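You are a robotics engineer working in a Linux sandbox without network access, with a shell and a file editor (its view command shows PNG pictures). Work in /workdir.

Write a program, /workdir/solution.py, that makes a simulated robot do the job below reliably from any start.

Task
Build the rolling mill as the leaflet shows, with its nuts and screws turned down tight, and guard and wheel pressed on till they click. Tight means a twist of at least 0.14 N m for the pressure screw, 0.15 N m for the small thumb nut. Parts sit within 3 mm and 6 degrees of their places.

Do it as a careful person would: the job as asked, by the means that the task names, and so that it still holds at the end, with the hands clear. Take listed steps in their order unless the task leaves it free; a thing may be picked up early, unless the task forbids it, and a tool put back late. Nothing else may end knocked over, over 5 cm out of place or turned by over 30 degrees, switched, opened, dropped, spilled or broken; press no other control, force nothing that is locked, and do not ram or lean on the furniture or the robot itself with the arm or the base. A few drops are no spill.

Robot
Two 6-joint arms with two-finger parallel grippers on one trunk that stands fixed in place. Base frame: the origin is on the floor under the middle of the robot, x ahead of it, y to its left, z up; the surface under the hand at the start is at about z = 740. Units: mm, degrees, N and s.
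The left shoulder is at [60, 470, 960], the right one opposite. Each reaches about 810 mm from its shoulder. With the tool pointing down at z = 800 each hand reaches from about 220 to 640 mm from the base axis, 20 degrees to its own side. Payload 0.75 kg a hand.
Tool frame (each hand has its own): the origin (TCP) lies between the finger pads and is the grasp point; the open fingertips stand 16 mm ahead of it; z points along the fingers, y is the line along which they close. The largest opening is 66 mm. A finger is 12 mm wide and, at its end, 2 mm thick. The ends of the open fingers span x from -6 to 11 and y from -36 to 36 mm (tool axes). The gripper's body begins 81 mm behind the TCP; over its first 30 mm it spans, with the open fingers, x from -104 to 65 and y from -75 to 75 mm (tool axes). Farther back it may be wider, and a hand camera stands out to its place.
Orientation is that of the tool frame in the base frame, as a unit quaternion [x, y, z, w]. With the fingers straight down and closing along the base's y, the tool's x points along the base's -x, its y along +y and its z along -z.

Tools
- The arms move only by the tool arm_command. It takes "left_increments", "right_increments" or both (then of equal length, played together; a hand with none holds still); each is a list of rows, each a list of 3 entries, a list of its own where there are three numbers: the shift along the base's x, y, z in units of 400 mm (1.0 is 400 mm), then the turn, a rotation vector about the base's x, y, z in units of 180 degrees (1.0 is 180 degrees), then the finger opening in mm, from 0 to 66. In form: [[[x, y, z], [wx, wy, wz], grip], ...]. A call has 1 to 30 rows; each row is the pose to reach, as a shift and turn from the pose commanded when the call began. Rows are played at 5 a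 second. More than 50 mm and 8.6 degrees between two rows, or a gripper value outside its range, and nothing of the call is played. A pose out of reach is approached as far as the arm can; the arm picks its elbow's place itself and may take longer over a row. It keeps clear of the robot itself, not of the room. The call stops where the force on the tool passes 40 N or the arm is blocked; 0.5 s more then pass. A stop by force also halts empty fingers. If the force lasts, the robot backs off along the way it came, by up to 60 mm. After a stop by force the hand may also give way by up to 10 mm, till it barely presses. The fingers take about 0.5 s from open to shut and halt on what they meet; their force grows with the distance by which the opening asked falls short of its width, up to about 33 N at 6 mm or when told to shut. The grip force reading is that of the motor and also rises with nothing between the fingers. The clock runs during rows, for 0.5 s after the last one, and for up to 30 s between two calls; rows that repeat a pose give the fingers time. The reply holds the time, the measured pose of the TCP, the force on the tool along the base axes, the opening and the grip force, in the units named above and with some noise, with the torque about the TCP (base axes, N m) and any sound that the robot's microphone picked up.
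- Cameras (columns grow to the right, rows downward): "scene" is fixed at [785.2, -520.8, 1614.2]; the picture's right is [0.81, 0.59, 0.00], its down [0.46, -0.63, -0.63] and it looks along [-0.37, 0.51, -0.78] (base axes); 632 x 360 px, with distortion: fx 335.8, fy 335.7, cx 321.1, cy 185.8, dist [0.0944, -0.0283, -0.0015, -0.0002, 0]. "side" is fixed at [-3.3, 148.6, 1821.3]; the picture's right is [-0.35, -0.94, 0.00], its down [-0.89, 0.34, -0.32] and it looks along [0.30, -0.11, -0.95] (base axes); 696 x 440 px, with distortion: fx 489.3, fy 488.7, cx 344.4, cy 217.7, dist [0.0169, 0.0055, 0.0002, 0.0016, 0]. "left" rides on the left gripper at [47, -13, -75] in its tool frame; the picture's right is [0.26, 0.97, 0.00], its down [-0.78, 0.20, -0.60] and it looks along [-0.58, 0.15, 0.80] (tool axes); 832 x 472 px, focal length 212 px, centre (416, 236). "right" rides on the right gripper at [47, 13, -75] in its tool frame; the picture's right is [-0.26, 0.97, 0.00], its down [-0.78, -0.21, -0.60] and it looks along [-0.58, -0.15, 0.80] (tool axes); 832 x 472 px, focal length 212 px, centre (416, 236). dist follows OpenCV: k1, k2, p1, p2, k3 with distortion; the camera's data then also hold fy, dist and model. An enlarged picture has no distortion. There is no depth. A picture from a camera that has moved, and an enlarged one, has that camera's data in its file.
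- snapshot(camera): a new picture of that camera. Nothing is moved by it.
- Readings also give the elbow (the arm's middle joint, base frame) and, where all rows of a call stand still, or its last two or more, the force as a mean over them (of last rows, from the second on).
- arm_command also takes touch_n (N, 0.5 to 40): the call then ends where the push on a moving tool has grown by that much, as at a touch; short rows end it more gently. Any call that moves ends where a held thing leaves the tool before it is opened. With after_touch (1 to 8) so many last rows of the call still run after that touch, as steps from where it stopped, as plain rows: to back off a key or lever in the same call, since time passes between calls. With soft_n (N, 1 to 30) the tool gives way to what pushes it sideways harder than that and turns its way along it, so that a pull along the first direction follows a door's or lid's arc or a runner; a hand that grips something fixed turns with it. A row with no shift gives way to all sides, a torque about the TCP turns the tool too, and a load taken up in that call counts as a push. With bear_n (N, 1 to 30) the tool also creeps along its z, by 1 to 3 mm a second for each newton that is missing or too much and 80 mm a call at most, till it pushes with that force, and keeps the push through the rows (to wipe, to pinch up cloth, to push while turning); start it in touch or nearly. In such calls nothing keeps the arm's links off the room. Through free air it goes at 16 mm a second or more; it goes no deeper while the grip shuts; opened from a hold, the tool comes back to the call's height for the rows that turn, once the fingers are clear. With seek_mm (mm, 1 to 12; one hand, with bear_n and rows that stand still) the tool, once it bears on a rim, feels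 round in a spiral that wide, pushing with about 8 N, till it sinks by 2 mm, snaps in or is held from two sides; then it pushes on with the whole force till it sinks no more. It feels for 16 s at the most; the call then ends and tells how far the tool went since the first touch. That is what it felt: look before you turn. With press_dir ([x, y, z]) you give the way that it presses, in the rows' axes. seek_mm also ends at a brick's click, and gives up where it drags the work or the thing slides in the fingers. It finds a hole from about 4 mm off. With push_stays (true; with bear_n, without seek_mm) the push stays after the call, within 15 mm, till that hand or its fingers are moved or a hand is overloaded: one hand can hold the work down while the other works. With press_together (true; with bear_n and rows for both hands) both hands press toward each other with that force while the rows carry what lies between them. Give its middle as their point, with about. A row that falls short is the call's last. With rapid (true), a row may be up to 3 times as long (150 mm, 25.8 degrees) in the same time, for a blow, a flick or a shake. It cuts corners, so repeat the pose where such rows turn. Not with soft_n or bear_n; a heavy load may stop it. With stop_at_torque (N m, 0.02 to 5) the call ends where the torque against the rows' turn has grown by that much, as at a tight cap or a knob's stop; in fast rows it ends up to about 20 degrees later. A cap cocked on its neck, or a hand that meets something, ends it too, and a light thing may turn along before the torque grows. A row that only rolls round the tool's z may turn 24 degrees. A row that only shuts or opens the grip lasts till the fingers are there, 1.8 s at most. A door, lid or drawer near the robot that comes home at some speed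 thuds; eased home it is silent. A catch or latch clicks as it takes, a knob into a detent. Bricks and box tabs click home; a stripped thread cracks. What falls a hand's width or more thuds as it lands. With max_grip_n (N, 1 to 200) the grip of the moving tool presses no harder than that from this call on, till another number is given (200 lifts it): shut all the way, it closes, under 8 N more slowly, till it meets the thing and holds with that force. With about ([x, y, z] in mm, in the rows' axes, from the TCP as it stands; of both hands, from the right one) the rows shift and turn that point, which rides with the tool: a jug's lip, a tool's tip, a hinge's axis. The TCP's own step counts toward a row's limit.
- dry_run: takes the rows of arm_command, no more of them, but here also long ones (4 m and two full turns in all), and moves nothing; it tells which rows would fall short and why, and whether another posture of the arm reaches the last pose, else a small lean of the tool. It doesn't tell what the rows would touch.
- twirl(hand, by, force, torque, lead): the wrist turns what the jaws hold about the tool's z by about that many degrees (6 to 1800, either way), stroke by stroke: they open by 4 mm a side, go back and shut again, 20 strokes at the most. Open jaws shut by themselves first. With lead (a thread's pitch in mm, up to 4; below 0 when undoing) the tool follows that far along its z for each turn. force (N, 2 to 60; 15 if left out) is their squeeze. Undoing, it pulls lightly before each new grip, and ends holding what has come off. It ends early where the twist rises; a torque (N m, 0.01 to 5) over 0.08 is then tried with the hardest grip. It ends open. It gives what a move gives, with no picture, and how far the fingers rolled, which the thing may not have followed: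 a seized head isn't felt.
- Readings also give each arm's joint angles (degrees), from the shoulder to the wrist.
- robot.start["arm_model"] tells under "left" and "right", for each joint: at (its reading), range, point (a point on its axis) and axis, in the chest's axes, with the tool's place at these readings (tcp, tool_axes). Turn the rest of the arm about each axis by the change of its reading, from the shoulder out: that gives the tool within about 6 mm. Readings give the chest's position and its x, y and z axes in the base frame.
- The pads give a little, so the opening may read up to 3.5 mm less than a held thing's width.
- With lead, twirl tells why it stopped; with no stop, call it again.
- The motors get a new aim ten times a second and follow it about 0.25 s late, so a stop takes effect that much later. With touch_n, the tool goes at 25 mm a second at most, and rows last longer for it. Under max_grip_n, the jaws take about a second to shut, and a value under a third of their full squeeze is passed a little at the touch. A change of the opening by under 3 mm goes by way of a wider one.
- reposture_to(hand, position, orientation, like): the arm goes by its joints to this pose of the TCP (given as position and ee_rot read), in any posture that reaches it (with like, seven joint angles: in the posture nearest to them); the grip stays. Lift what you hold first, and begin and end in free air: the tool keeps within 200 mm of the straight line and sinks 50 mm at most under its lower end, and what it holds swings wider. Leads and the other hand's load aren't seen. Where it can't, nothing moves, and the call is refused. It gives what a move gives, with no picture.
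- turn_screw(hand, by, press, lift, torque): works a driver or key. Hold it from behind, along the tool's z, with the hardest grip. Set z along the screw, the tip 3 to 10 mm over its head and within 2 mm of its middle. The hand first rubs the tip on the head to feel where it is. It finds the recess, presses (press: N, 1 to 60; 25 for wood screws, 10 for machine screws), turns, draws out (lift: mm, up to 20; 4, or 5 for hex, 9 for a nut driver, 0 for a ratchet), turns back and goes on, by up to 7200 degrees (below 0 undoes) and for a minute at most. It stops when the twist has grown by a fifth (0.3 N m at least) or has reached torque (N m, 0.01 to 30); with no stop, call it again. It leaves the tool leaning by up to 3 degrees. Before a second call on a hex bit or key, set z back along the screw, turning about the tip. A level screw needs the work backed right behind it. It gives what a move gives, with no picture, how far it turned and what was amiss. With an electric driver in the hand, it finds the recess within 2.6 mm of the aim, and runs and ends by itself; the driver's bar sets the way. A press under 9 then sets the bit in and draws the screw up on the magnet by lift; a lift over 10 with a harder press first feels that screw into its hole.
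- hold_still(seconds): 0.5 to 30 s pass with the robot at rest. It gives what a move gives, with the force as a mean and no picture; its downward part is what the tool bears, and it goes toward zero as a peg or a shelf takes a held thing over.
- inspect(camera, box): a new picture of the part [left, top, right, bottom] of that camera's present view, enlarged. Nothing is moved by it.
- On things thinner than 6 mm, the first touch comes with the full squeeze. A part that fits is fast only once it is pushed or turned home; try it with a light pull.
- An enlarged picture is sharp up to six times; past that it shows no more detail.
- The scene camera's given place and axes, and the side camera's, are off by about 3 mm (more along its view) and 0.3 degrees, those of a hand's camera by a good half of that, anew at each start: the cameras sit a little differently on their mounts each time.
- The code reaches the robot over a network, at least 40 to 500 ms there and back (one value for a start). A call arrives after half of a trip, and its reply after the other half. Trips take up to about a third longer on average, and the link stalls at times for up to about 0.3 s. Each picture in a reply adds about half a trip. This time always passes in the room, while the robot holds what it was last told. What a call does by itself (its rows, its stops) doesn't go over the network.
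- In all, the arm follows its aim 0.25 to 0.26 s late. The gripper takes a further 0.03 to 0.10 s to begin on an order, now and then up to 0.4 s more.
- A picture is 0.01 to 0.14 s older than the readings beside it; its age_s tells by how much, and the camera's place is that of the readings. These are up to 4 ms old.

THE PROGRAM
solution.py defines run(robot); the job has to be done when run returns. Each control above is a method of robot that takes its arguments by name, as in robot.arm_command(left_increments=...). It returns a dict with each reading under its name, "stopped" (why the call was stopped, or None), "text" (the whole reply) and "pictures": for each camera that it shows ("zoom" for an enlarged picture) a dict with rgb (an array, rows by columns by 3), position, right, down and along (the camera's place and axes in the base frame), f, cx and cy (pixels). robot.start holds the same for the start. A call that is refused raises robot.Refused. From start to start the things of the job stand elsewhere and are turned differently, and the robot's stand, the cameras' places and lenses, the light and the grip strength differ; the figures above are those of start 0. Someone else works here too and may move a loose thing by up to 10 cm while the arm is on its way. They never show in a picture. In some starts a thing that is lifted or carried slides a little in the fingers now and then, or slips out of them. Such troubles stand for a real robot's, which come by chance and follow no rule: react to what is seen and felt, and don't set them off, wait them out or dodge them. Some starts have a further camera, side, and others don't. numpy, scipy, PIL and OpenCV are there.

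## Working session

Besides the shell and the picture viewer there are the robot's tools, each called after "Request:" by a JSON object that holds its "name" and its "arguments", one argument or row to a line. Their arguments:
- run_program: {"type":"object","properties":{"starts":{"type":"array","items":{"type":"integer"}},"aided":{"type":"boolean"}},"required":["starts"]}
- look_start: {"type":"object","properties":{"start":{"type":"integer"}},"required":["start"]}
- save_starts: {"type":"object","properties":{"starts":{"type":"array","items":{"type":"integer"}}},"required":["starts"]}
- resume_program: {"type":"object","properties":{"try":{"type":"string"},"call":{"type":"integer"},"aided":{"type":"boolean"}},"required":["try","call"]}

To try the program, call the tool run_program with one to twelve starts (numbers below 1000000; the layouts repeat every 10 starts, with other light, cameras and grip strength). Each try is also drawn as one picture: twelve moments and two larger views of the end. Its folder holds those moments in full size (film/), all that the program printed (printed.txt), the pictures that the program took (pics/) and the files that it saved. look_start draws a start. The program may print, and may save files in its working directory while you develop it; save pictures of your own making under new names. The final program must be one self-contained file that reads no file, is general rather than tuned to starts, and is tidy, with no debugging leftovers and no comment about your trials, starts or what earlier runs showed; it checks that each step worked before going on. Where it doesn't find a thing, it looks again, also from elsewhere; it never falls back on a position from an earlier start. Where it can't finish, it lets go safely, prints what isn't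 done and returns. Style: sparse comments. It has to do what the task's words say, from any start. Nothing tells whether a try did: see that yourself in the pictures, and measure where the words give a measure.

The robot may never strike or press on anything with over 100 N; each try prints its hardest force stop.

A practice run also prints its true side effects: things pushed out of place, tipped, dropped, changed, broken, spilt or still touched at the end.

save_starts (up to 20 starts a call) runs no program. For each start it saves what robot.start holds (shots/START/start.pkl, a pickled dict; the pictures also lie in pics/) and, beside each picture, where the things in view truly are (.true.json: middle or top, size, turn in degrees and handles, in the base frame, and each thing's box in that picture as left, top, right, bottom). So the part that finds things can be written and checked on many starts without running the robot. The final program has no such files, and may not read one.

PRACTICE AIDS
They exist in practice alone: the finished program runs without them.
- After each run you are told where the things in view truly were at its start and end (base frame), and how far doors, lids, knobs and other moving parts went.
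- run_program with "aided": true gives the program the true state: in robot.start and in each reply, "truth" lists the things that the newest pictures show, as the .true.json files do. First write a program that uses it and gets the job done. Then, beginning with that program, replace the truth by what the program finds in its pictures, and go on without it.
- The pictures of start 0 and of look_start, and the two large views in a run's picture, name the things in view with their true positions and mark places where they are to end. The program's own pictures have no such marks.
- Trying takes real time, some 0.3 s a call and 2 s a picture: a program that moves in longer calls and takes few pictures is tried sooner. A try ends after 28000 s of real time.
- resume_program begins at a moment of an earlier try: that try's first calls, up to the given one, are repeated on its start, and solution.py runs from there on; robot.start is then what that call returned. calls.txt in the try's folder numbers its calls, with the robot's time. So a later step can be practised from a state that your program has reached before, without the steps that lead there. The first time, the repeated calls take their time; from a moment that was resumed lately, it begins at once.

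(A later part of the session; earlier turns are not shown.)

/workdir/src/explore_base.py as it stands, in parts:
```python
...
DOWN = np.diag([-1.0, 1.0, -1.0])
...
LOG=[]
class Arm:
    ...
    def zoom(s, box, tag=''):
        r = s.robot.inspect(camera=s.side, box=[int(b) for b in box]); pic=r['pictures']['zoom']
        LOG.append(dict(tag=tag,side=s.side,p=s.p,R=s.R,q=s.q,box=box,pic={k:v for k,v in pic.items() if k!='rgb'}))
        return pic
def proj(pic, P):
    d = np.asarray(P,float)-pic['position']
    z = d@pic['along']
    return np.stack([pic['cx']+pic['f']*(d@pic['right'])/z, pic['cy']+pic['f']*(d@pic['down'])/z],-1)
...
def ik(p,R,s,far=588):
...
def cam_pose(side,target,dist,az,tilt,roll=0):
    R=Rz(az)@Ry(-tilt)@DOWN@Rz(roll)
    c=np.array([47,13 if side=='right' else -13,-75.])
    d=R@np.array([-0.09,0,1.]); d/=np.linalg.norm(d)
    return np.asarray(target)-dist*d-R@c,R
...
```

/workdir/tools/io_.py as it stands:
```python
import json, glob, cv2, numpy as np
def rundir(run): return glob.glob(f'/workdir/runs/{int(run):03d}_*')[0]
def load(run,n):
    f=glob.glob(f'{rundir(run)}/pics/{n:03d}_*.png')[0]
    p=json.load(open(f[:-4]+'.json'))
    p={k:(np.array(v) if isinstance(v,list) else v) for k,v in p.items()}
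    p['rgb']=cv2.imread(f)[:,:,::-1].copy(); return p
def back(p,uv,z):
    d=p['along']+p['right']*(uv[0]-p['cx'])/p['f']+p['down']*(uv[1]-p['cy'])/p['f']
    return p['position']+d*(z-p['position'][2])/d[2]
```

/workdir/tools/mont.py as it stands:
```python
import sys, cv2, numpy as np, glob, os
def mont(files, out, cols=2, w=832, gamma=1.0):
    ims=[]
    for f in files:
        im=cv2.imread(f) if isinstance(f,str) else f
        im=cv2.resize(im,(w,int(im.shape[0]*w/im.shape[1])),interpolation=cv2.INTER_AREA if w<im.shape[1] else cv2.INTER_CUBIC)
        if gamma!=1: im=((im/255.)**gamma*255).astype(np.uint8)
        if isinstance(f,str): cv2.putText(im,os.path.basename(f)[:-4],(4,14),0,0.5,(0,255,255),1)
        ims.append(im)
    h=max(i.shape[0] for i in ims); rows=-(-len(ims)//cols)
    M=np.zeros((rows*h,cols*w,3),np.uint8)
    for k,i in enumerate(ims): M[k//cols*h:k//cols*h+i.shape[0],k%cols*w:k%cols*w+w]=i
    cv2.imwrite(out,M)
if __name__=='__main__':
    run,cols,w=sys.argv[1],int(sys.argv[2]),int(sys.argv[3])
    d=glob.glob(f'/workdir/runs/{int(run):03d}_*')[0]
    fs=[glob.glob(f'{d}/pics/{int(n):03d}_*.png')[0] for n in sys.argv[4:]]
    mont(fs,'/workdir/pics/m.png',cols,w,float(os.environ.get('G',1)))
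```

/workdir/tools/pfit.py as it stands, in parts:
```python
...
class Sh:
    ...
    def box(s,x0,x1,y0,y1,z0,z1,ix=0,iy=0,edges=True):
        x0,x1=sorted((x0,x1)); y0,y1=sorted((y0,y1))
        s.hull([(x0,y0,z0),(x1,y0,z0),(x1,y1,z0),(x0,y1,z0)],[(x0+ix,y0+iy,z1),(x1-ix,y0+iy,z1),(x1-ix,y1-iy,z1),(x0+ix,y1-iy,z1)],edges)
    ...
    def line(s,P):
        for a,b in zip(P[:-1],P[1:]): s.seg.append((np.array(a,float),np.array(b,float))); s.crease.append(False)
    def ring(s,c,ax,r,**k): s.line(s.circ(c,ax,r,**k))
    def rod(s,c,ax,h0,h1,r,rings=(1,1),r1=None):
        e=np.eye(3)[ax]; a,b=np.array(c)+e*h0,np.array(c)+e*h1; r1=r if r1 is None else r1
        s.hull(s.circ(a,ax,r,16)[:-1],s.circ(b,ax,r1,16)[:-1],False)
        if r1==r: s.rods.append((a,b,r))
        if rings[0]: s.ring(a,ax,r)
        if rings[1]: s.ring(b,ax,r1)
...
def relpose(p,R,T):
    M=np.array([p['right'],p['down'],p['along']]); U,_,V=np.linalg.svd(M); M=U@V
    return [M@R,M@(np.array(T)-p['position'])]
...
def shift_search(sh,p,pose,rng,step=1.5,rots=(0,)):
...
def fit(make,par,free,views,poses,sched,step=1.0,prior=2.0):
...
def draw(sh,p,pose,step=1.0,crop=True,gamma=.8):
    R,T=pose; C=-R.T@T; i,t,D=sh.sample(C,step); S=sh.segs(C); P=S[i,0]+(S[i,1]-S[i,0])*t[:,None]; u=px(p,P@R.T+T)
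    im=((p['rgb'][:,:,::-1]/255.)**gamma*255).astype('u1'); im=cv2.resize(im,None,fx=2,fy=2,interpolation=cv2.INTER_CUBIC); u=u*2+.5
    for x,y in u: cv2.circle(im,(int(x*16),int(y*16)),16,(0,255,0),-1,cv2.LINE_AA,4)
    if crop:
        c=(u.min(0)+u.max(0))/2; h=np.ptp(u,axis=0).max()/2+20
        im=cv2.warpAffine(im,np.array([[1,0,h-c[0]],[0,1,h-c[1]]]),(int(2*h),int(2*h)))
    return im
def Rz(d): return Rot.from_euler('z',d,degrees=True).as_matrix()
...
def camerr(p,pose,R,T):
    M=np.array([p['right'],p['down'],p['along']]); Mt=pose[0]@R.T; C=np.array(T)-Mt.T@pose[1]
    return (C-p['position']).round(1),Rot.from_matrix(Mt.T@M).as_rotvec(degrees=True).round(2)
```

View /workdir/pics/m.png

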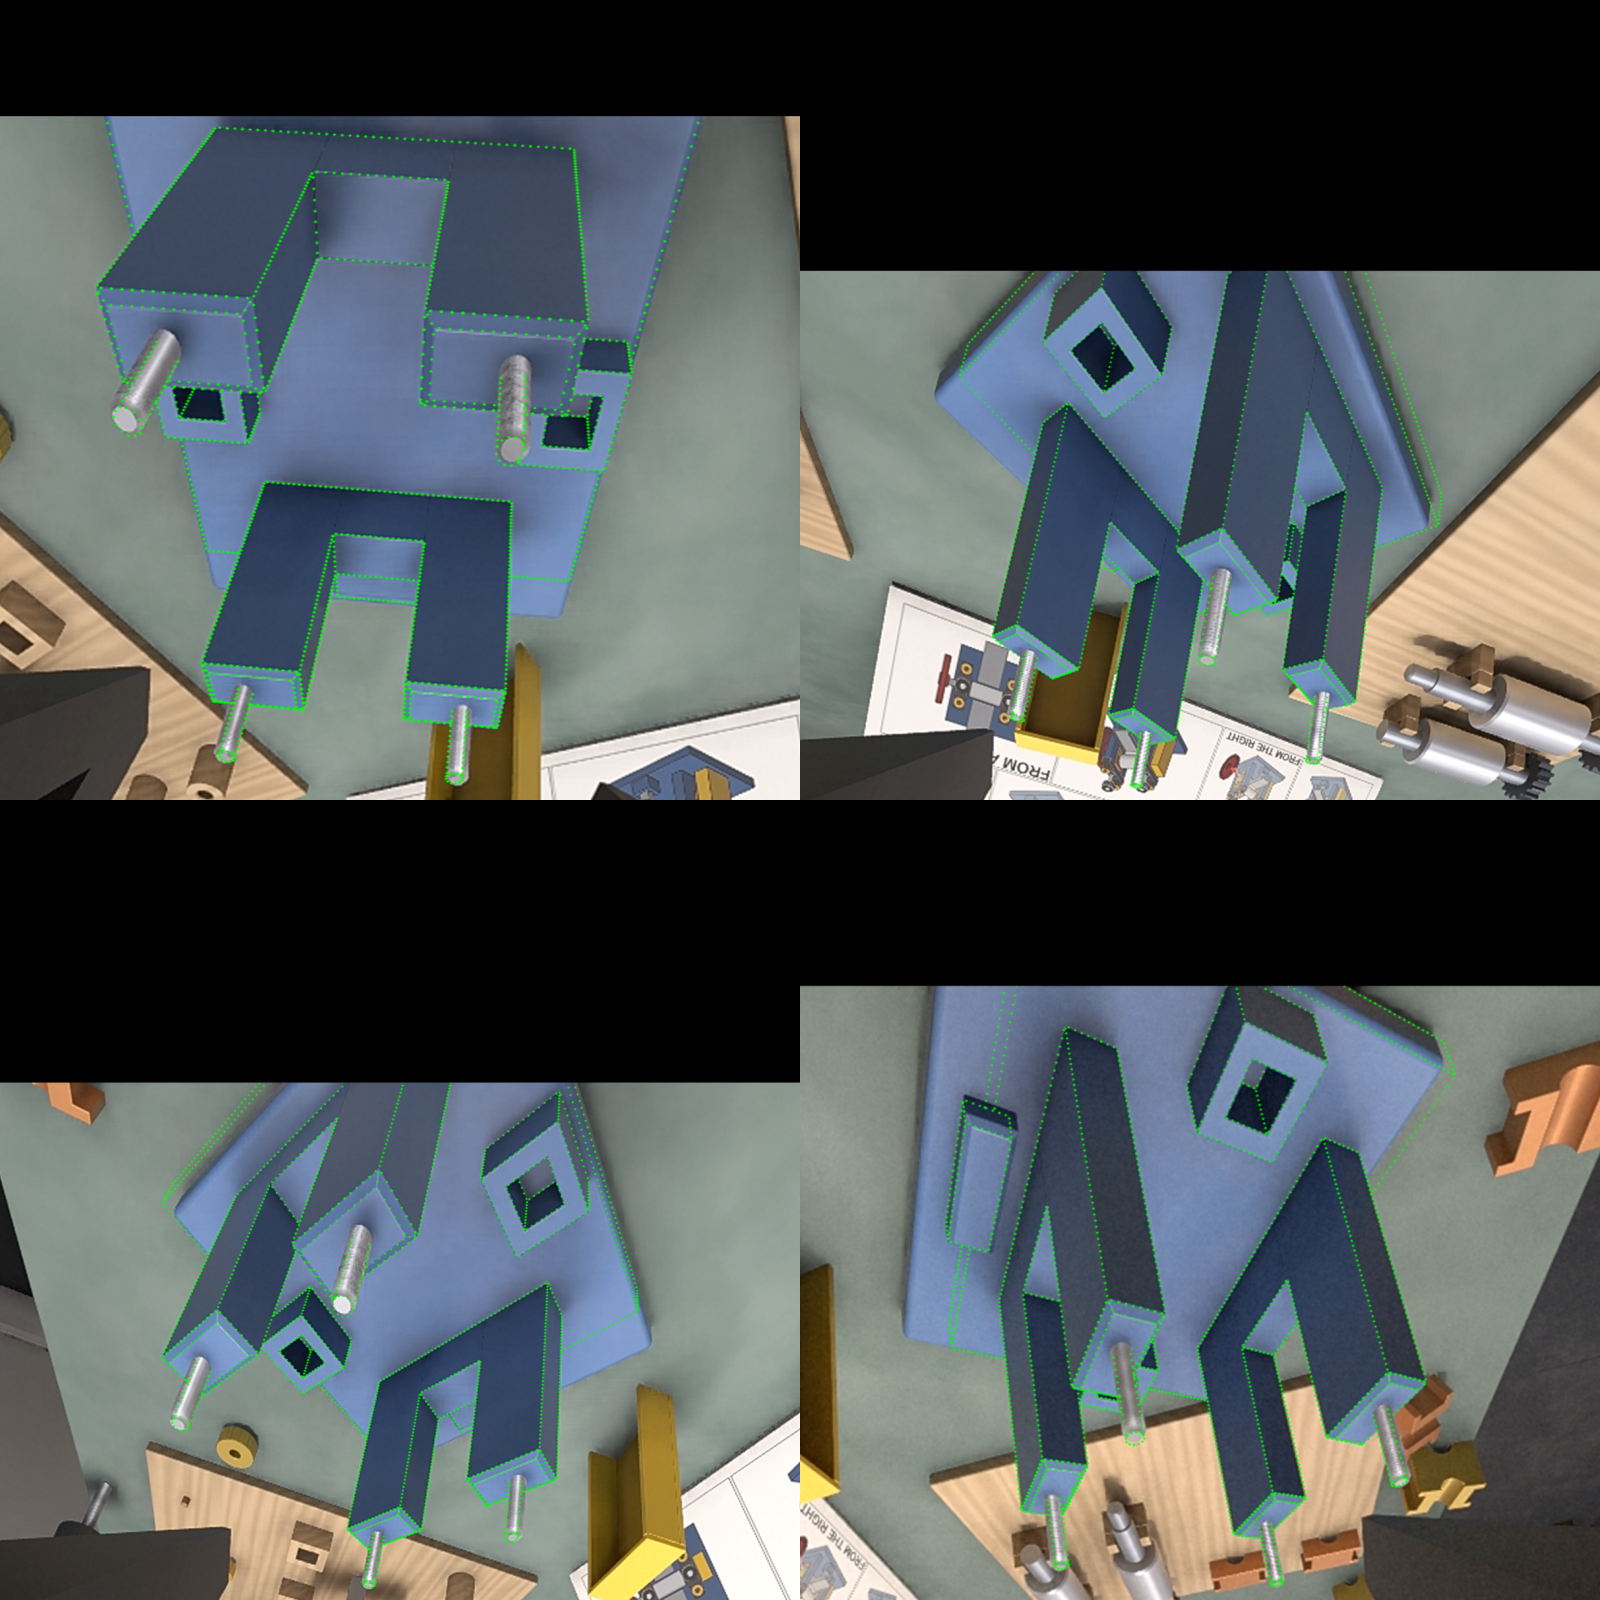

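```bash
cd /workdir/tools; cat > fit_frame.py <<'EOF'
from pfit import *; from mont import mont; import pickle
def frame(sx,sy,c0,c1,wy,oy,hz,ch,cx,cy,sill,bh,kx,k0,k1,kz,hx,h0,h1,bx,bw,sr,top,l0,l1,ly,lz,tr,tc,rb,lc,lt,z0):
    s=Sh(); by=bw/2; x0=bx-bw; s.box(x0+rb,bx-rb,-by+rb,by-rb,z0,bh,edges=False)
    s.box(x0,bx,-by+rb,by-rb,z0+rb,bh-rb,edges=False); s.box(x0+rb,bx-rb,-by,by,z0+rb,bh-rb,edges=False)
    for z in(z0+rb,bh-rb):
        for y in(-by+rb,by-rb): s.rod((0,y,z),0,x0+rb,bx-rb,rb,(0,0))
        for x in(x0+rb,bx-rb): s.rod((x,0,z),1,-by+rb,by-rb,rb,(0,0))
    for a in(1,-1):
        s.box(a*c0,a*c1,-wy,wy,bh,sill)
        for b in(1,-1):
            s.box(a*c0,a*c1,b*wy,b*oy,bh,hz); s.box(a*c0,a*c1,b*wy,b*oy,hz,ch,cx,cy)
            c=(a*sx,b*sy,0); s.rod(c,2,ch,top-tc,sr,(0,0)); s.ring(np.array(c)+(0,0,top),2,tr,n=12)
        s.box(-kx,kx,a*k0,a*h0,bh,kz); s.box(-kx,kx,a*h1,a*k1,bh,kz); s.box(-kx,-hx,a*h0,a*h1,bh,kz); s.box(kx,hx,a*h0,a*h1,bh,kz)
    s.box(-l1,-l0,-ly,ly,bh,lz); s.box(-l1,-l0,-ly,ly,lz,lt,lc,lc)
    return s
if __name__=='__main__':
    par=dict(sx=46,sy=34,c0=38,c1=54,wy=16.2,oy=46.2,hz=112,ch=114,cx=2,cy=2,sill=42.6,bh=14.5,kx=14,k0=44.5,k1=72.5,kz=35,hx=7.6,h0=51,h1=66,bx=66,bw=152,sr=3,top=141,l0=64,l1=78,ly=19.2,lz=23.5,tr=2.2,tc=.8,rb=2,lc=1.5,lt=25,z0=0)
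    ns=[4,8,11,15,18,22,25,29,106,109,113]; V=[load(5,n) for n in ns]; R=Rz(145); T=np.array([461,80,740])+R@[10,0,0]
    poses=[shift_search(frame(**par),p,relpose(p,R,T),70,3,(-4,-2,0,2,4)) for p in V]
    fit(frame,par,[],V,poses,[(20,4,0),(12,3,0),(8,2,0)],2)
    free=[k for k in par if k not in('top','bw')]
    par=fit(frame,par,free,V,poses,[(6,1.5,1),(4,1,1),(4,.7,1),(3,.5,1),(3,.5,1),(3,.5,1)],1.5)
    for n,p,po in zip(ns,V,poses): print(n,*camerr(p,po,R,T))
    pickle.dump((ns,poses),open('frame_poses.pkl','wb'))
    im=draw(frame(**par),V[9],poses[9],2,False); cv2.imwrite('../pics/m.png',im[:800,300:1400])
EOF
time python3 fit_frame.py
```

```text
 inl 0.82 rms 1.31
sx=45.99 sy=34.34 c0=37.98 c1=53.96 wy=16.22 oy=46.33 hz=111.56 ch=113.34 cx=1.88 cy=1.87 sill=42.44 bh=14.65 kx=13.90 k0=44.66 k1=72.54 kz=34.31 hx=7.60 h0=50.96 h1=66.16 bx=63.90 sr=3.00 l0=64.16 l1=78.23 ly=19.31 lz=24.29 tr=2.04 tc=0.80? rb=2.67 lc=0.01 lt=24.30 z0=-1.61 inl 0.72 rms 0.33
4 [ 2.3  1.8 -0.2] [-0.66 -0.73 -2.54]
8 [ 2.4  1.5 -0.4] [-0.09 -1.16 -2.3 ]
11 [-1.3  1.2 -0.1] [ 0.32 -0.22 -2.54]
15 [-4.   0.4 -0.9] [ 1.04  0.71 -2.27]
18 [ 4.8  0.5 -0.9] [-0.38 -1.87 -1.8 ]
22 [ 5.8 -0.5 -1.1] [-0.48 -2.39 -1.19]
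25 [ 4.1 -4.4  1.3] [-0.59 -0.85 -2.45]
29 [-3.8 -0.5  0.2] [-0.44 -0.89 -2.46]
106 [-6.2  7.2  2.1] [ 1.4  -3.06  0.59]
109 [-4.7  3.9 -1.3] [-0.61 -2.75 -0.79]
113 [-12.2   9.7   4.7] [ 2.35 -1.63  2.75]
real	1m2.899s
user	1m2.593s
sys	0m2.109s
```

```bash
cd /workdir/tools; cat > fit_a.py <<'EOF'
from pfit import *; from mont import mont; import sys
def bearing(w,l,h,iw,il,r,d,two=False):
    s=Sh(); g=np.sqrt(max(r*r-(r-d)**2,1)); z0=d if two else 0
    for a in(1,-1):
        s.box(-w,w,a*g,a*il,0,h)
        for b in(1,-1): s.box(b*iw,b*w,a*il,a*l,0,h)
        A=np.degrees(np.arccos((r-d)/r))
        s.ring((a*w,0,h+r-d),0,r,n=10,a0=270-A,a1=270+A)
        if two: s.ring((a*w,0,d-r),0,r,n=10,a0=90-A,a1=90+A)
        else: s.line([(a*w,-g,0),(a*w,g,0)])
    s.box(-w,w,-g,g,z0,h-d,edges=False)
    for a in (1,-1): s.box(-w,w,a*g*.75,a*g,d*.4 if two else 0,h-d*.4,edges=False)
    return s
def roller(b,br,jr,g0,g1,gr,e,e2,er,long=True):
    s=Sh(); o=(0,0,0); s.rod(o,0,-b,b,br); s.rod(o,0,-g0,-b,jr); s.rod(o,0,b,e,jr); s.rod(o,0,-g1,-g0,gr)
    if long: s.rod(o,0,e,e2,er)
    return s
def yoke(w,l,h,hy,hr,br,bh,tr,cr):
    s=Sh(); s.box(-w,w,-l,l,0,h); s.rod((0,0,0),2,h,bh,br); s.ring((0,0,bh),2,tr); s.ring((0,0,bh),2,cr)
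    for a in(1,-1): s.ring((0,a*hy,h),2,hr,n=16)
    return s
def table(w,l,top,z0,z1,iw,px_,py,po):
    s=Sh(); s.box(-w,w,-l,l,z0,z1); s.box(-px_,px_,po-py,po+py,0,z0)
    for a in(1,-1): s.box(a*iw,a*w,-l,l,z1,top)
    return s
def screw(r,k0,top,sr,cr):
    s=Sh(); o=(0,0,0); s.rod(o,2,k0,top,r); s.rod(o,2,0,k0,sr,(1,0)); s.ring((0,0,top),2,cr); return s
def nut(r,r2,k0,top,cr,hr):
    s=Sh(); o=(0,0,0); s.rod(o,2,k0,top-1,r,(1,0)); s.rod(o,2,top-1,top,r2,(0,1)); s.rod(o,2,0,k0,cr); s.ring((0,0,top),2,hr); return s
def run(make,par,fixed,ns,R,T,name,rng=90,run_=5):
    V=[load(run_,n) for n in ns]
    poses=[shift_search(make(**par),p,relpose(p,R,T),rng,1,(-4,-2,0,2,4)) for p in V]
    print(name,end=' '); fit(make,par,[],V,poses,[(24,6,0),(16,4,0),(10,3,0)],.7)
    par=fit(make,par,[k for k in par if k not in fixed],V,poses,[(16,4,1),(12,3,1),(8,2,1),(6,1.2,1),(4,.8,1),(4,.7,1)],.5)
    for n,p,po in zip(ns,V,poses): print('  ',n,*camerr(p,po,R,T),end='')
    print()
    return [draw(make(**par),p,po,.8) for p,po in zip(V,poses)]
if __name__=='__main__':
    ims=[]
    ims+=run(bearing,dict(w=12.5,l=21,h=16,iw=9,il=15.3,r=7.3,d=6),['l'],[35,41,47],Rz(89),[308,93,740],'half')
    ims+=run(lambda **k:bearing(two=True,**k),dict(w=12.5,l=21,h=33,iw=9,il=15.3,r=7.3,d=6),['l'],[53,59,65],Rz(-56),[334,489,740],'double')
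    ims+=run(roller,dict(b=30,br=16,jr=7,g0=62,g1=74,gr=18,e=70,e2=87,er=5.5),['br'],[89,95,101],Rz(-90),[509,316,773],'long')
    ims+=run(lambda **k:roller(long=False,**k),dict(b=30,br=16,jr=7,g0=62,g1=74,gr=18,e=60,e2=87,er=5.5),['br','e2','er'],[89,95,101],Rz(-90),[572,317,773],'short')
    ims+=run(yoke,dict(w=10,l=46,h=14,hy=34,hr=3.7,br=8.5,bh=18,tr=4.2,cr=5.2),['l'],[119,124,131],Rz(-90),[440,-267,757],'yoke')
    ims+=run(table,dict(w=22,l=40,top=66,z0=56,z1=61,iw=19,px_=7,py=7,po=0),['l','top'],[136,142,148],Rz(33),[438,-407,740],'table')
    ims+=run(screw,dict(r=15,k0=46,top=61,sr=4,cr=6),['r','top'],[153,159,164],Rz(0),[313,-259,740],'screw')
    ims+=run(nut,dict(r=11,r2=10.5,k0=5,top=15,cr=7,hr=3.2),['r2','top'],[170,176,181],Rz(0),[382,-188,749],'nut')
    mont(ims,'../pics/m.png',6,320)
EOF
time python3 fit_a.py
```

```text
half  inl 0.84 rms 1.9
w=12.46 h=15.89 iw=8.84 il=15.40 r=7.71 d=7.39 inl 0.77 rms 0.45
   35 [0.8 6.  0.8] [-2.04  0.87 -2.69]   41 [ 0.4  2.6 -0.5] [-0.42 -1.37 -2.53]   47 [-6.6 -1.  -0.4] [ 0.33  0.99 -2.78]
double  inl 0.82 rms 1.82
w=12.51 h=33.25 iw=8.42 il=15.58 r=7.37 d=7.48 inl 0.77 rms 0.38
   53 [-1.   1.8 -2.1] [ 0.58 -0.43 -2.86]   59 [ 2.   4.  -1.7] [ 1.35 -1.19 -2.22]   65 [-5.   1.6 -1.2] [ 0.03  0.31 -2.89]
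long  inl 0.81 rms 2.47
b=30.84 jr=7.03 g0=61.50 g1=73.16 gr=17.34 e=73.05 e2=88.27 er=5.04 inl 0.64 rms 0.55
   89 [ 8.6  5.6 -1.5] [-1.52  2.46 -2.38]   95 [ 3.6  4.7 -4. ] [-0.29 -1.31 -2.01]   101 [4.7 4.4 2.9] [-1.43  4.43 -2.9 ]
short  inl 0.83 rms 2.49
b=31.39 jr=7.08 g0=60.86 g1=72.89 gr=17.25 e=59.77 inl 0.67 rms 0.58
   89 [17.5  8.4  1.7] [-1.99  4.95 -2.82]   95 [ 2.2  0.  -0.3] [ 1.46 -1.37 -1.39]   101 [6.5 6.4 9.9] [-1.58  5.42 -3.5 ]
yoke  inl 0.82 rms 2.42
w=10.12 h=13.83 hy=34.13 hr=3.62 br=8.95 bh=16.82 tr=4.46 cr=4.46 inl 0.66 rms 0.51
   119 [ 0.1  4.9 -3.2] [-0.93 -2.33  1.3 ]   124 [ -2.8 -24.6 -10.1] [15.4  -5.03  3.43]   131 [-4.7 -0.2 -4.1] [-2.13 -1.75  0.51]
table  inl 0.85 rms 2.36
w=19.45 z0=60.04 z1=60.27 iw=19.43 px_=6.74 py=6.77 po=0.21 inl 0.73 rms 0.44
   136 [-4.3  2.7 -4.1] [-2.09 -3.83  1.08]   142 [  4.7  17.3 -11.7] [-2.74 -1.89  1.67]   148 [0.1 4.9 0.6] [-5.28  1.14  0.11]
screw  inl 0.85 rms 2.06
k0=46.78 sr=3.19 cr=5.79 inl 0.71 rms 0.62
   153 [1.5 8.2 3.2] [-0.49 -1.47 -1.13]   159 [-12.6  15.2   3.5] [ 3.11 -2.51  1.82]   164 [-12.4   0.1  -0.9] [-1.56 -2.32 -2.95]
nut  inl 0.78 rms 2.33
r=10.76 k0=5.00 cr=7.13 hr=3.48 inl 0.59 rms 0.62
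   170 [ 8.6  1.1 -9.9] [1.96 1.11 8.35]   176 [ 19.1 -20.8  45.5] [12.4  11.44  7.35]   181 [ -3.    6.7 -11.2] [-0.9  -2.88  0.53]
real	0m13.933s
user	0m16.833s
sys	0m0.815s
```

View /workdir/pics/m.png

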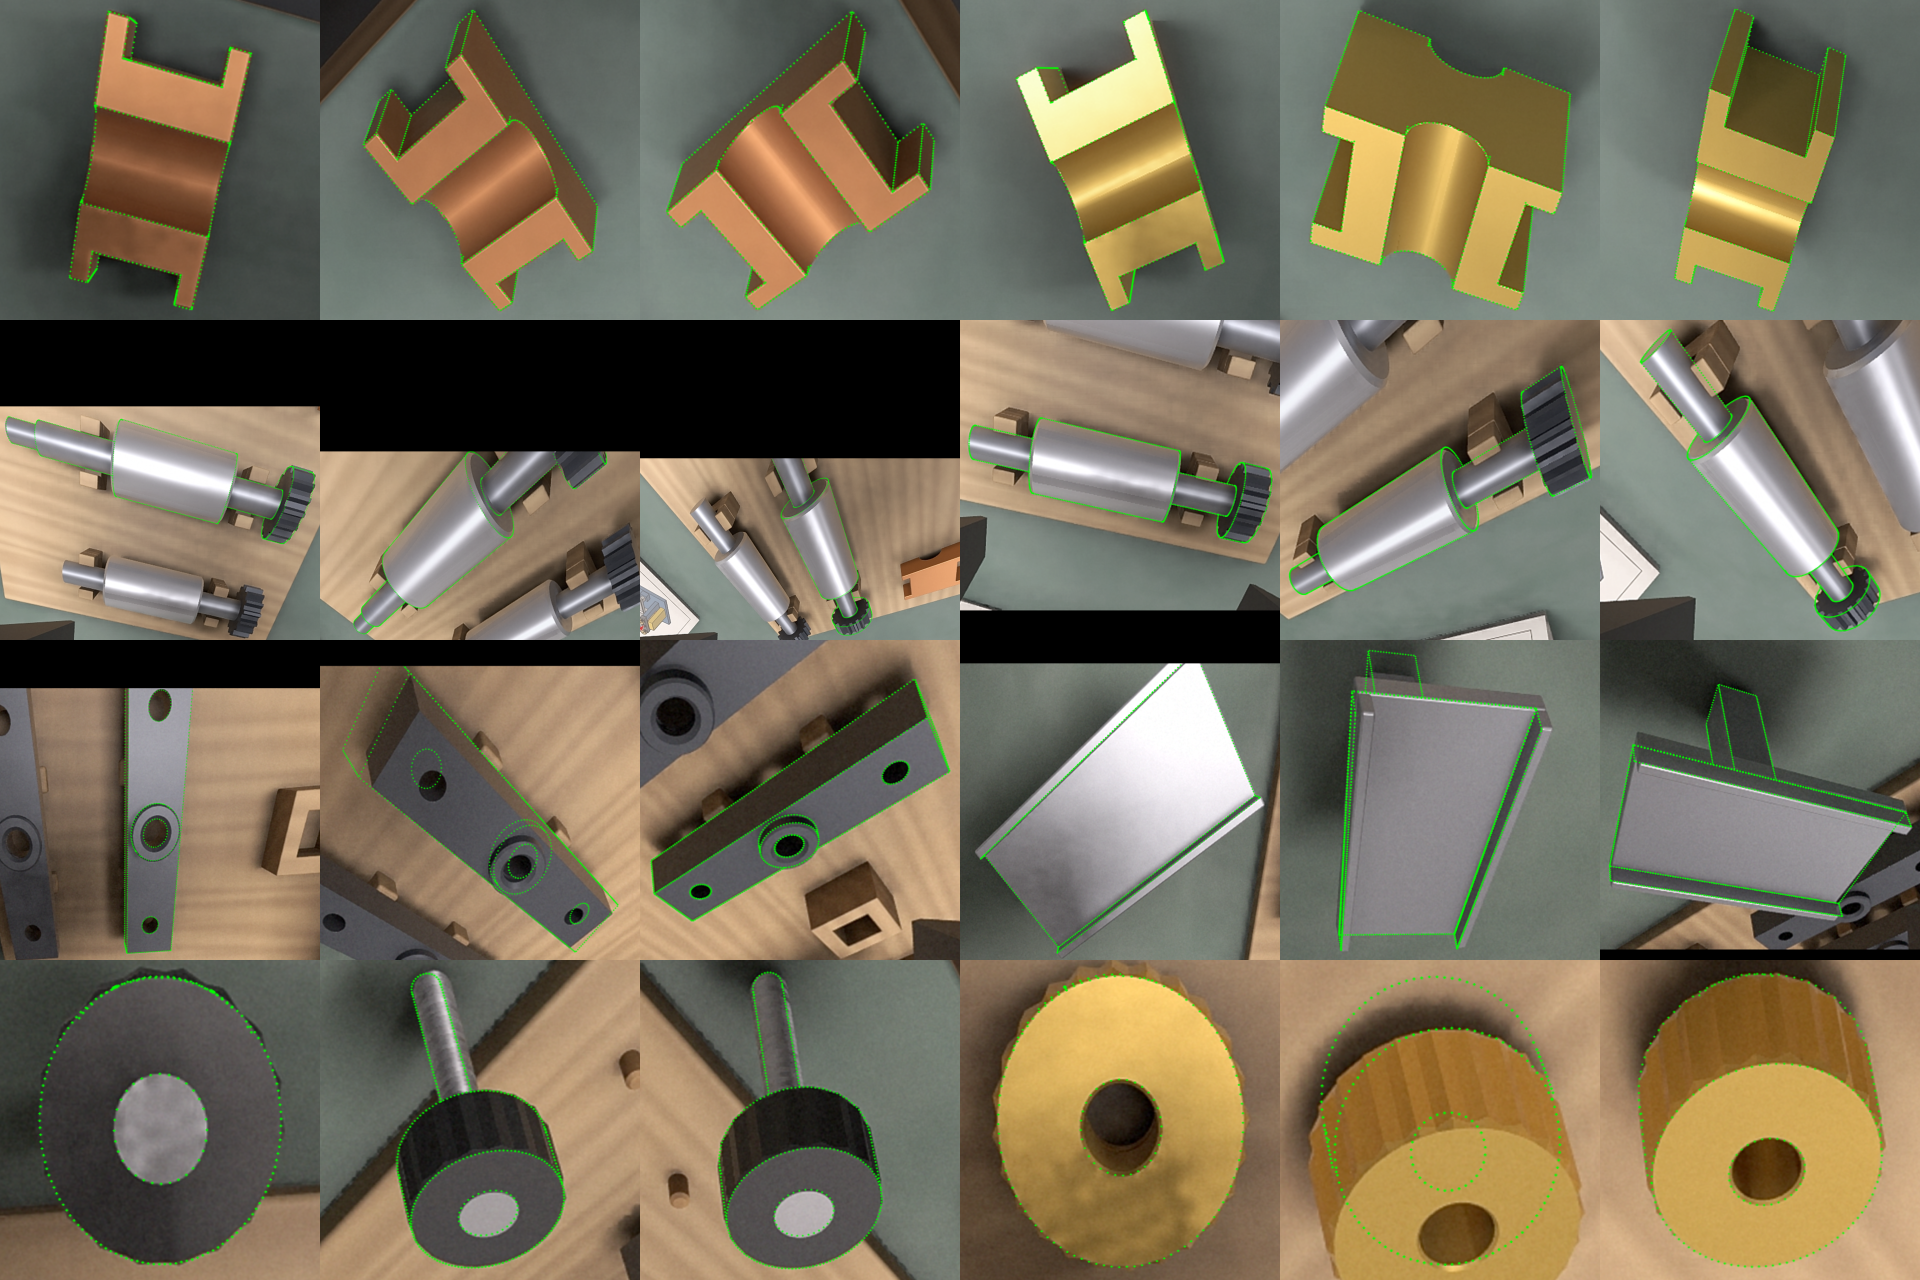

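```bash
cd /workdir
cat src/explore_base.py - > solution.py <<'EOF'
def run(robot):
    rng=np.random.default_rng(1)
    L, R = Arm(robot,'left'), Arm(robot,'right')
    F=np.array([427,41,810.]); MOV=[]
    def go(A,p,Rm,**k):
        A.go(p,Rm,**k); MOV.append(dict(side=A.side,cp=A.cp,cR=A.cR,r={k:v for k,v in A.r.items() if k.startswith(A.side) or k=='clock'}))
    R.go([300,-380,1050],DOWN)
    for A,s in((L,-1),(R,1)):
        n=0
        while n<26:
            az=s*rng.uniform(-20,110); t=rng.uniform(-5,40); ro=rng.choice([0,0,90,-90,45,-45])
            if abs(az-s*45)+abs(ro)>150: continue
            p,Rm=cam_pose(A.side,F+np.r_[rng.normal(0,20,2),0],rng.uniform(220,300),az,t,ro)
            p=p+Rm@[15,0,0]
            if ik(p,Rm,s,580) is None or p[2]<925 or p[1]*s<-150: continue
            if np.linalg.norm(Rot.from_matrix(Rm@A.cR.T).as_rotvec(degrees=True))>130: continue
            go(A,p,Rm); n+=1
            c=np.array([47,13*s,-75.]); pic=dict(position=A.p+A.R@c,right=A.R@[-.26*s,.97,0],down=A.R@[-.78,-.2*s,-.6],along=A.R@[-.58,-.15*s,.8],f=212,cx=416,cy=236)
            u,v=proj(pic,F); u=np.clip(u,200,630)
            A.zoom([u-190,0,u+190,216],'cal')
        p0=np.array([400,-60*s-0,930.]); p0[1]=-s*60
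        go(A,p0,DOWN)
        for ax in(2,0,1):
            for d in[1,2,4,7,11,16,14,10,5,0,-5,-10,-16,-12,-6,0]:
                go(A,p0+np.eye(3)[ax]*d,DOWN)
        go(A,[300,-380*s,1050],DOWN)
    pickle.dump((LOG,MOV),open('log.pkl','wb'))
    print('.\n'*1000)
EOF
```

```text
(no output)
```

Request:
{"name": "run_program", "arguments": {
  "starts": [5,15]
}}

```text
start 5: the program ran to its end; ended at 221 s after 205 calls; force stops 0; side effects: none; picture: runs/006_start5/film.png
truly, at the start (base frame, mm): mill frame middle [427.0, 41.0, 810.0], turned 98.0 degrees; long roller middle [459.0, 260.0, 773.0], turned 0.0 degrees; short roller middle [522.0, 274.0, 773.0], turned 0.0 degrees; half bearing middle [277.0, -68.0, 748.0], turned -101.0 degrees; double bearing middle [475.0, 407.0, 752.0], turned 64.0 degrees; half bearing middle [393.0, 330.0, 757.0], turned -90.0 degrees; feed table middle [634.0, -247.0, 773.0], turned 8.0 degrees; cheek yoke middle [310.0, -437.0, 749.0], turned -64.0 degrees; half bearing middle [406.0, 423.0, 748.0], turned -173.0 degrees; double bearing middle [562.0, 79.0, 756.0], turned -101.0 degrees; half bearing middle [321.0, 330.0, 757.0], turned -90.0 degrees; feed table middle [423.0, -287.0, 782.0], turned 162.0 degrees; cheek yoke middle [400.0, -113.0, 749.0], turned -84.0 degrees; pressure screw middle [551.0, -98.0, 770.0], turned 50.0 degrees; small thumb nut middle [685.0, -350.0, 747.0], turned 14.0 degrees; small thumb nut middle [272.0, -119.0, 747.0], turned 1.0 degrees
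truly, at the end (base frame, mm): mill frame middle [427.0, 41.0, 810.0], turned 98.0 degrees; long roller middle [459.0, 260.0, 773.0], turned 0.0 degrees; short roller middle [522.0, 274.0, 773.0], turned 0.0 degrees; half bearing middle [277.0, -68.0, 748.0], turned -101.0 degrees; double bearing middle [475.0, 407.0, 752.0], turned 64.0 degrees; half bearing middle [393.0, 330.0, 757.0], turned -90.0 degrees; feed table middle [634.0, -247.0, 773.0], turned 8.0 degrees; cheek yoke middle [310.0, -437.0, 749.0], turned -64.0 degrees; half bearing middle [406.0, 423.0, 748.0], turned -173.0 degrees; double bearing middle [562.0, 79.0, 756.0], turned -101.0 degrees; half bearing middle [321.0, 330.0, 757.0], turned -90.0 degrees; feed table middle [423.0, -287.0, 782.0], turned 162.0 degrees; cheek yoke middle [400.0, -113.0, 749.0], turned -84.0 degrees; pressure screw middle [551.0, -98.0, 770.0], turned 50.0 degrees; small thumb nut middle [685.0, -350.0, 747.0], turned 14.0 degrees; small thumb nut middle [272.0, -119.0, 747.0], turned 1.0 degrees
6.9] q [49.4 37.1  0.  61.9  0.  82.3 49.4] stop None []
right t 217.3 cmd [400. -66. 930.] err [ 0.5 -2.7 -2.1] [ 0.  -0.1 -0.1] f [-10.6 -13.7  -5.4] q [49.7 37.1  0.  59.8  0.  83.1 49.7] stop None []
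right t 218.2 cmd [400. -60. 930.] err [-0.1 -2.2  0.6] [ 0.3 -0.3 -0.1] f [-14.1 -16.9  -3.7] q [50.2 37.8  0.  57.9  0.  83.9 50.2] stop None []
right t 221.2 cmd [ 300. -380. 1050.] err [3.3 2.7 3.7] [ 0.5 -0.1 -0.1] f [9.6 3.8 3.6] q [ 20.5 -18.8   0.  110.7   0.5  87.9  20.5] stop None []
.
.
.
.
.
.
.
.
.
.
.
.
.
.
.
.
.
.
.
.
.
.
.
.
.
.
.
.
.
.
.
.
.
.
.
.
.
.
.
.
.
.
.
.
.
.
.
.
.
.
.
.
.
.
.
.
.
.
.
.
.
.
.
.
.
.
.
.
.
.
.
.
.
.
.
.
.
.
.
.
.
.
.
.
.
.
.
.
.
.
.
.
.
.
.
.
.
.
.
.
.
.
.
.
.
.
.
.
.
.
.
.
.
.
.
.
.
.
.
.
.
.
.
.
.
.
.
.
.
.
.
.
.
.
.
.
.
.
.
.
.
.
.
.
.
.
.
.
.
.
.
.
.
.
.
.
.
.
.
.
.
.
.
.
.
.
.
.
.
.
.
.
.
.
.
.
.
.
.
.
.
.
.
.
.
.
.
.
.
.
.
.
.
.
.
.
.
.
.
.
.
.
.
.
.
.
.
.
.
.
.
.
.
.
.
.
.
.
.
.
.
.
.
.
.
.
.
.
.
.
.
.
.
.
.
.
.
.
.
.
.
.
.
.
.
.
.
.
.
.
.
.
.
.
.
.
.
.
.
.
.
.
.
.
.
.
.
.
.
.
.
.
.
.
.
.
.
.
.
.
.
.
.
.
.
.
.
.
.
.
.
.
.
.
.
.
.
.
.
.
.
.
.
.
.
.
.
.
.
.
.
.
.
.
.
.
.
.
.
.
.
.
.
.
.
.
.
.
.
.
.
.
.
.
.
.
.
.
.
.
.
.
.
.
.
.
.
.
.
.
.
.
.
.
.
.
.
.
.
.
.
.
.
.
.
.
.
.
.
.
.
.
.
.
.
.
.
.
.
.
.
.
.
.
.
.
.
.
.
.
.
.
.
.
.
.
.
.
.
.
.
.
.
.
.
.
.
.
.
.
.
.
.
.
.
.
.
.
.
.
.
.
.
.
.
.
.
.
.
.
.
.
.
.
.
.
.
.
.
.
.
.
.
.
.
.
.
.
.
.
.
.
.
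.
.
.
.
.
.
.
.
.
.
.
.
.
.
.
.
.
.
.
.
.
.
.
.
.
.
.
.
.
.
.
.
.
.
.
.
.
.
.
.
.
.
.
.
.
.
.
.
.
.
.
.
.
.
.
.
.
.
.
.
.
.
.
.
.
.
.
.
.
.
.
.
.
.
.
.
.
.
.
.
.
.
.
.
.
.
.
.
.
.
.
.
.
.
.
.
.
.
.
.
.
.
.
.
.
.
.
.
.
.
.
.
.
.
.
.
.
.
.
.
.
.
.
.
.
.
.
.
.
.
.
.
.
.
.
.
.
.
.
.
.
.
.
.
.
.
.
.
.
.
.
.
.
.
.
.
.
.
.
.
.
.
.
.
.
.
.
.
.
.
.
.
.
.
.
.
.
.
.
.
.
.
.
.
.
.
.
.
.
.
.
.
.
.
.
.
.
.
.
.
.
.
.
.
.
.
.
.
.
.
.
.
.
.
.
.
.
.
.
.
.
.
.
.
.
.
.
.
.
.
.
.
.
.
.
.
.
.
.
.
.
.
.
.
.
.
.
.
.
.
.
.
.
.
.
.
.
.
.
.
.
.
.
.
.
.
.
.
.
.
.
.
.
.
.
.
.
.
.
.
.
.
.
.
.
.
.
.
.
.
.
.
.
.
.
.
.
.
.
.
.
.
.
.
.
.
.
.
.
.
.
.
.
.
.
.
.
.
.
.
.
.
.
.
.
.
.
.
.
.
.
.
.
.
.
.
.
.
.
.
.
.
.
.
.
.
.
.
.
.
.
.
.
.
.
.
.
.
.
.
.
.
.
.
.
.
.
.
.
.
.
.
.
.
.
.
.
.
.
.
.
.
.
.
.
.
.
.
.
.
.
.
.
.
.
.
.
.
.
.
.
.
.
.
.
.
.
.
.
.
.
.
.
.
.
.
.
.
.
.
.
.
.
.
.
.
.
.
.
.
.
.
.
.
.
.
.
.
.
.
.
.
.
.
.
.
.
.
.
.
.
.
.
.
.
.
.
.
.
.
.
.
.
.
.
.
.
.
.
.
.
.
.
.
.
.
.
.
.
.
.
.
.
.
.
.
.
.
.
.
.
.
.
.
.
.
.
.
.
.
.
.
.
.
.
.
.
.
.
.
.
.
.
.
.
.
.
.
.
.
.
.
.
.
.
.
.
.
.
.
.
.
.
.
.
.
.
.
.
.
.
.
.
.
.
.
.

start 15: the program ran to its end; ended at 208 s after 205 calls; force stops 0; side effects: none; picture: runs/006_start15/film.png
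truly, at the start (base frame, mm): mill frame middle [427.0, 41.0, 810.0], turned 98.0 degrees; long roller middle [459.0, 260.0, 773.0], turned 0.0 degrees; short roller middle [522.0, 274.0, 773.0], turned 0.0 degrees; half bearing middle [277.0, -69.0, 748.0], turned -101.0 degrees; double bearing middle [475.0, 407.0, 752.0], turned 64.0 degrees; half bearing middle [393.0, 330.0, 757.0], turned -90.0 degrees; feed table middle [634.0, -247.0, 773.0], turned 8.0 degrees; cheek yoke middle [310.0, -437.0, 749.0], turned -64.0 degrees; half bearing middle [406.0, 422.0, 748.0], turned -173.0 degrees; double bearing middle [562.0, 79.0, 756.0], turned -101.0 degrees; half bearing middle [321.0, 330.0, 757.0], turned -90.0 degrees; feed table middle [423.0, -287.0, 782.0], turned 162.0 degrees; cheek yoke middle [400.0, -113.0, 749.0], turned -84.0 degrees; pressure screw middle [551.0, -98.0, 770.0], turned 50.0 degrees; small thumb nut middle [685.0, -350.0, 747.0], turned 14.0 degrees; small thumb nut middle [272.0, -119.0, 747.0], turned 1.0 degrees
truly, at the end (base frame, mm): mill frame middle [427.0, 41.0, 810.0], turned 98.0 degrees; long roller middle [459.0, 260.0, 773.0], turned 0.0 degrees; short roller middle [522.0, 274.0, 773.0], turned 0.0 degrees; half bearing middle [277.0, -69.0, 748.0], turned -101.0 degrees; double bearing middle [475.0, 407.0, 752.0], turned 64.0 degrees; half bearing middle [393.0, 330.0, 757.0], turned -90.0 degrees; feed table middle [634.0, -247.0, 773.0], turned 8.0 degrees; cheek yoke middle [310.0, -437.0, 749.0], turned -64.0 degrees; half bearing middle [406.0, 422.0, 748.0], turned -173.0 degrees; double bearing middle [562.0, 79.0, 756.0], turned -101.0 degrees; half bearing middle [321.0, 330.0, 757.0], turned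 -90.0 degrees; feed table middle [423.0, -287.0, 782.0], turned 162.0 degrees; cheek yoke middle [400.0, -113.0, 749.0], turned -84.0 degrees; pressure screw middle [551.0, -98.0, 770.0], turned 50.0 degrees; small thumb nut middle [685.0, -350.0, 747.0], turned 14.0 degrees; small thumb nut middle [272.0, -119.0, 747.0], turned 1.0 degrees
6. ] q [49.4 36.5  0.  62.1  0.1 82.4 49.3] stop None []
right t 204.7 cmd [400. -66. 930.] err [-0.8 -3.8  1.1] [ 0.1 -0.1  0.1] f [-12.1 -14.1  -4.3] q [49.7 36.5  0.  60.1  0.1 83.2 49.6] stop None []
right t 205.4 cmd [400. -60. 930.] err [-0.8 -2.9  2.5] [ 0.3 -0.2  0.1] f [-14.  -16.9  -4. ] q [50.2 37.6  0.  58.   0.1 84.  50. ] stop None []
right t 208.4 cmd [ 300. -380. 1050.] err [2.1 1.  4.4] [ 0.6 -0.1  0. ] f [9.6 4.2 3.7] q [ 20.2 -19.1   0.  110.8   0.5  88.1  20.1] stop None []
.
.
.
.
.
.
.
.
.
.
.
.
.
.
.
.
.
.
.
.
.
.
.
.
.
.
.
.
.
.
.
.
.
.
.
.
.
.
.
.
.
.
.
.
.
.
.
.
.
.
.
.
.
.
.
.
.
.
.
.
.
.
.
.
.
.
.
.
.
.
.
.
.
.
.
.
.
.
.
.
.
.
.
.
.
.
.
.
.
.
.
.
.
.
.
.
.
.
.
.
.
.
.
.
.
.
.
.
.
.
.
.
.
.
.
.
.
.
.
.
.
.
.
.
.
.
.
.
.
.
.
.
.
.
.
.
.
.
.
.
.
.
.
.
.
.
.
.
.
.
.
.
.
.
.
.
.
.
.
.
.
.
.
.
.
.
.
.
.
.
.
.
.
.
.
.
.
.
.
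.
.
.
.
.
.
.
.
.
.
.
.
.
.
.
.
.
.
.
.
.
.
.
.
.
.
.
.
.
.
.
.
.
.
.
.
.
.
.
.
.
.
.
.
.
.
.
.
.
.
.
.
.
.
.
.
.
.
.
.
.
.
.
.
.
.
.
.
.
.
.
.
.
.
.
.
.
.
.
.
.
.
.
.
.
.
.
.
.
.
.
.
.
.
.
.
.
.
.
.
.
.
.
.
.
.
.
.
.
.
.
.
.
.
.
.
.
.
.
.
.
.
.
.
.
.
.
.
.
.
.
.
.
.
.
.
.
.
.
.
.
.
.
.
.
.
.
.
.
.
.
.
.
.
.
.
.
.
.
.
.
.
.
.
.
.
.
.
.
.
.
.
.
.
.
.
.
.
.
.
.
.
.
.
.
.
.
.
.
.
.
.
.
.
.
.
.
.
.
.
.
.
.
.
.
.
.
.
.
.
.
.
.
.
.
.
.
.
.
.
.
.
.
.
.
.
.
.
.
.
.
.
.
.
.
.
.
.
.
.
.
.
.
.
.
.
.
.
.
.
.
.
.
.
.
.
.
.
.
.
.
.
.
.
.
.
.
.
.
.
.
.
.
.
.
.
.
.
.
.
.
.
.
.
.
.
.
.
.
.
.
.
.
.
.
.
.
.
.
.
.
.
.
.
.
.
.
.
.
.
.
.
.
.
.
.
.
.
.
.
.
.
.
.
.
.
.
.
.
.
.
.
.
.
.
.
.
.
.
.
.
.
.
.
.
.
.
.
.
.
.
.
.
.
.
.
.
.
.
.
.
.
.
.
.
.
.
.
.
.
.
.
.
.
.
.
.
.
.
.
.
.
.
.
.
.
.
.
.
.
.
.
.
.
.
.
.
.
.
.
.
.
.
.
.
.
.
.
.
.
.
.
.
.
.
.
.
.
.
.
.
.
.
.
.
.
.
.
.
.
.
.
.
.
.
.
.
.
.
.
.
.
.
.
.
.
.
.
.
.
.
.
.
.
.
.
.
.
.
.
.
.
.
.
.
.
.
.
.
.
.
.
.
.
.
.
.
.
.
.
.
.
.
.
.
.
.
.
.
.
.
.
.
.
.
.
.
.
.
.
.
.
.
.
.
.
.
.
.
.
.
.
.
.
.
.
.
.
.
.
.
.
.
.
.
.
.
.
.
.
.
.
.
.
.
.
.
.
.
.
.
.
.
.
.
.
.
.
.
.
.
.
.
.
.
.
.
.
.
.
.
.
.
.
.
.
.
.
.
.
.
.
.
.
.
.
.
.
.
.
.
.
.
.
.
.
.
.
.
.
.
.
.
.
.
.
.
.
.
.
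.
.
.
.
.
.
.
.
.
.
.
.
.
.
.
.
.
.
.
.
.
.
.
.
.
.
.
.
.
.
.
.
.
.
.
.
.
.
.
.
.
.
.
.
.
.
.
.
.
.
.
.
.
.
.
.
.
.
.
.
.
.
.
.
.
.
.
.
.
.
.
.
.
.
.
.
.
.
.
.
.
.
.
.
.
.
.
.
.
.
.
.
.
.
.
.
.
.
.
.
.
.
.
.
.
.
.
.
.
.
.
.
.
.
.
.
.
.
.
.
.
.
.
.
.
.
.
.
.
.
.
.
.
.
.
.
.
.
.
.
.
.
.
.
.
.
.
.
.
.
.
.
.
.
.
.
.
.
.
.
.
.
.
.
.
.
.
.
.
.
.
.
.
.
.
.
.
.
.
.
.
.
.
.
.
.
.
.
.
.
.
.
.
.
.
.
.
.
.
.
.
.
.
.
.
.
.
.
.
.
.
.
.
.
.
.
.
.
.
.
.
```

```bash
cd /workdir; ls runs
```

```text
002_start1
003_start0
004_start0
005_start0
006_start15
006_start5
```

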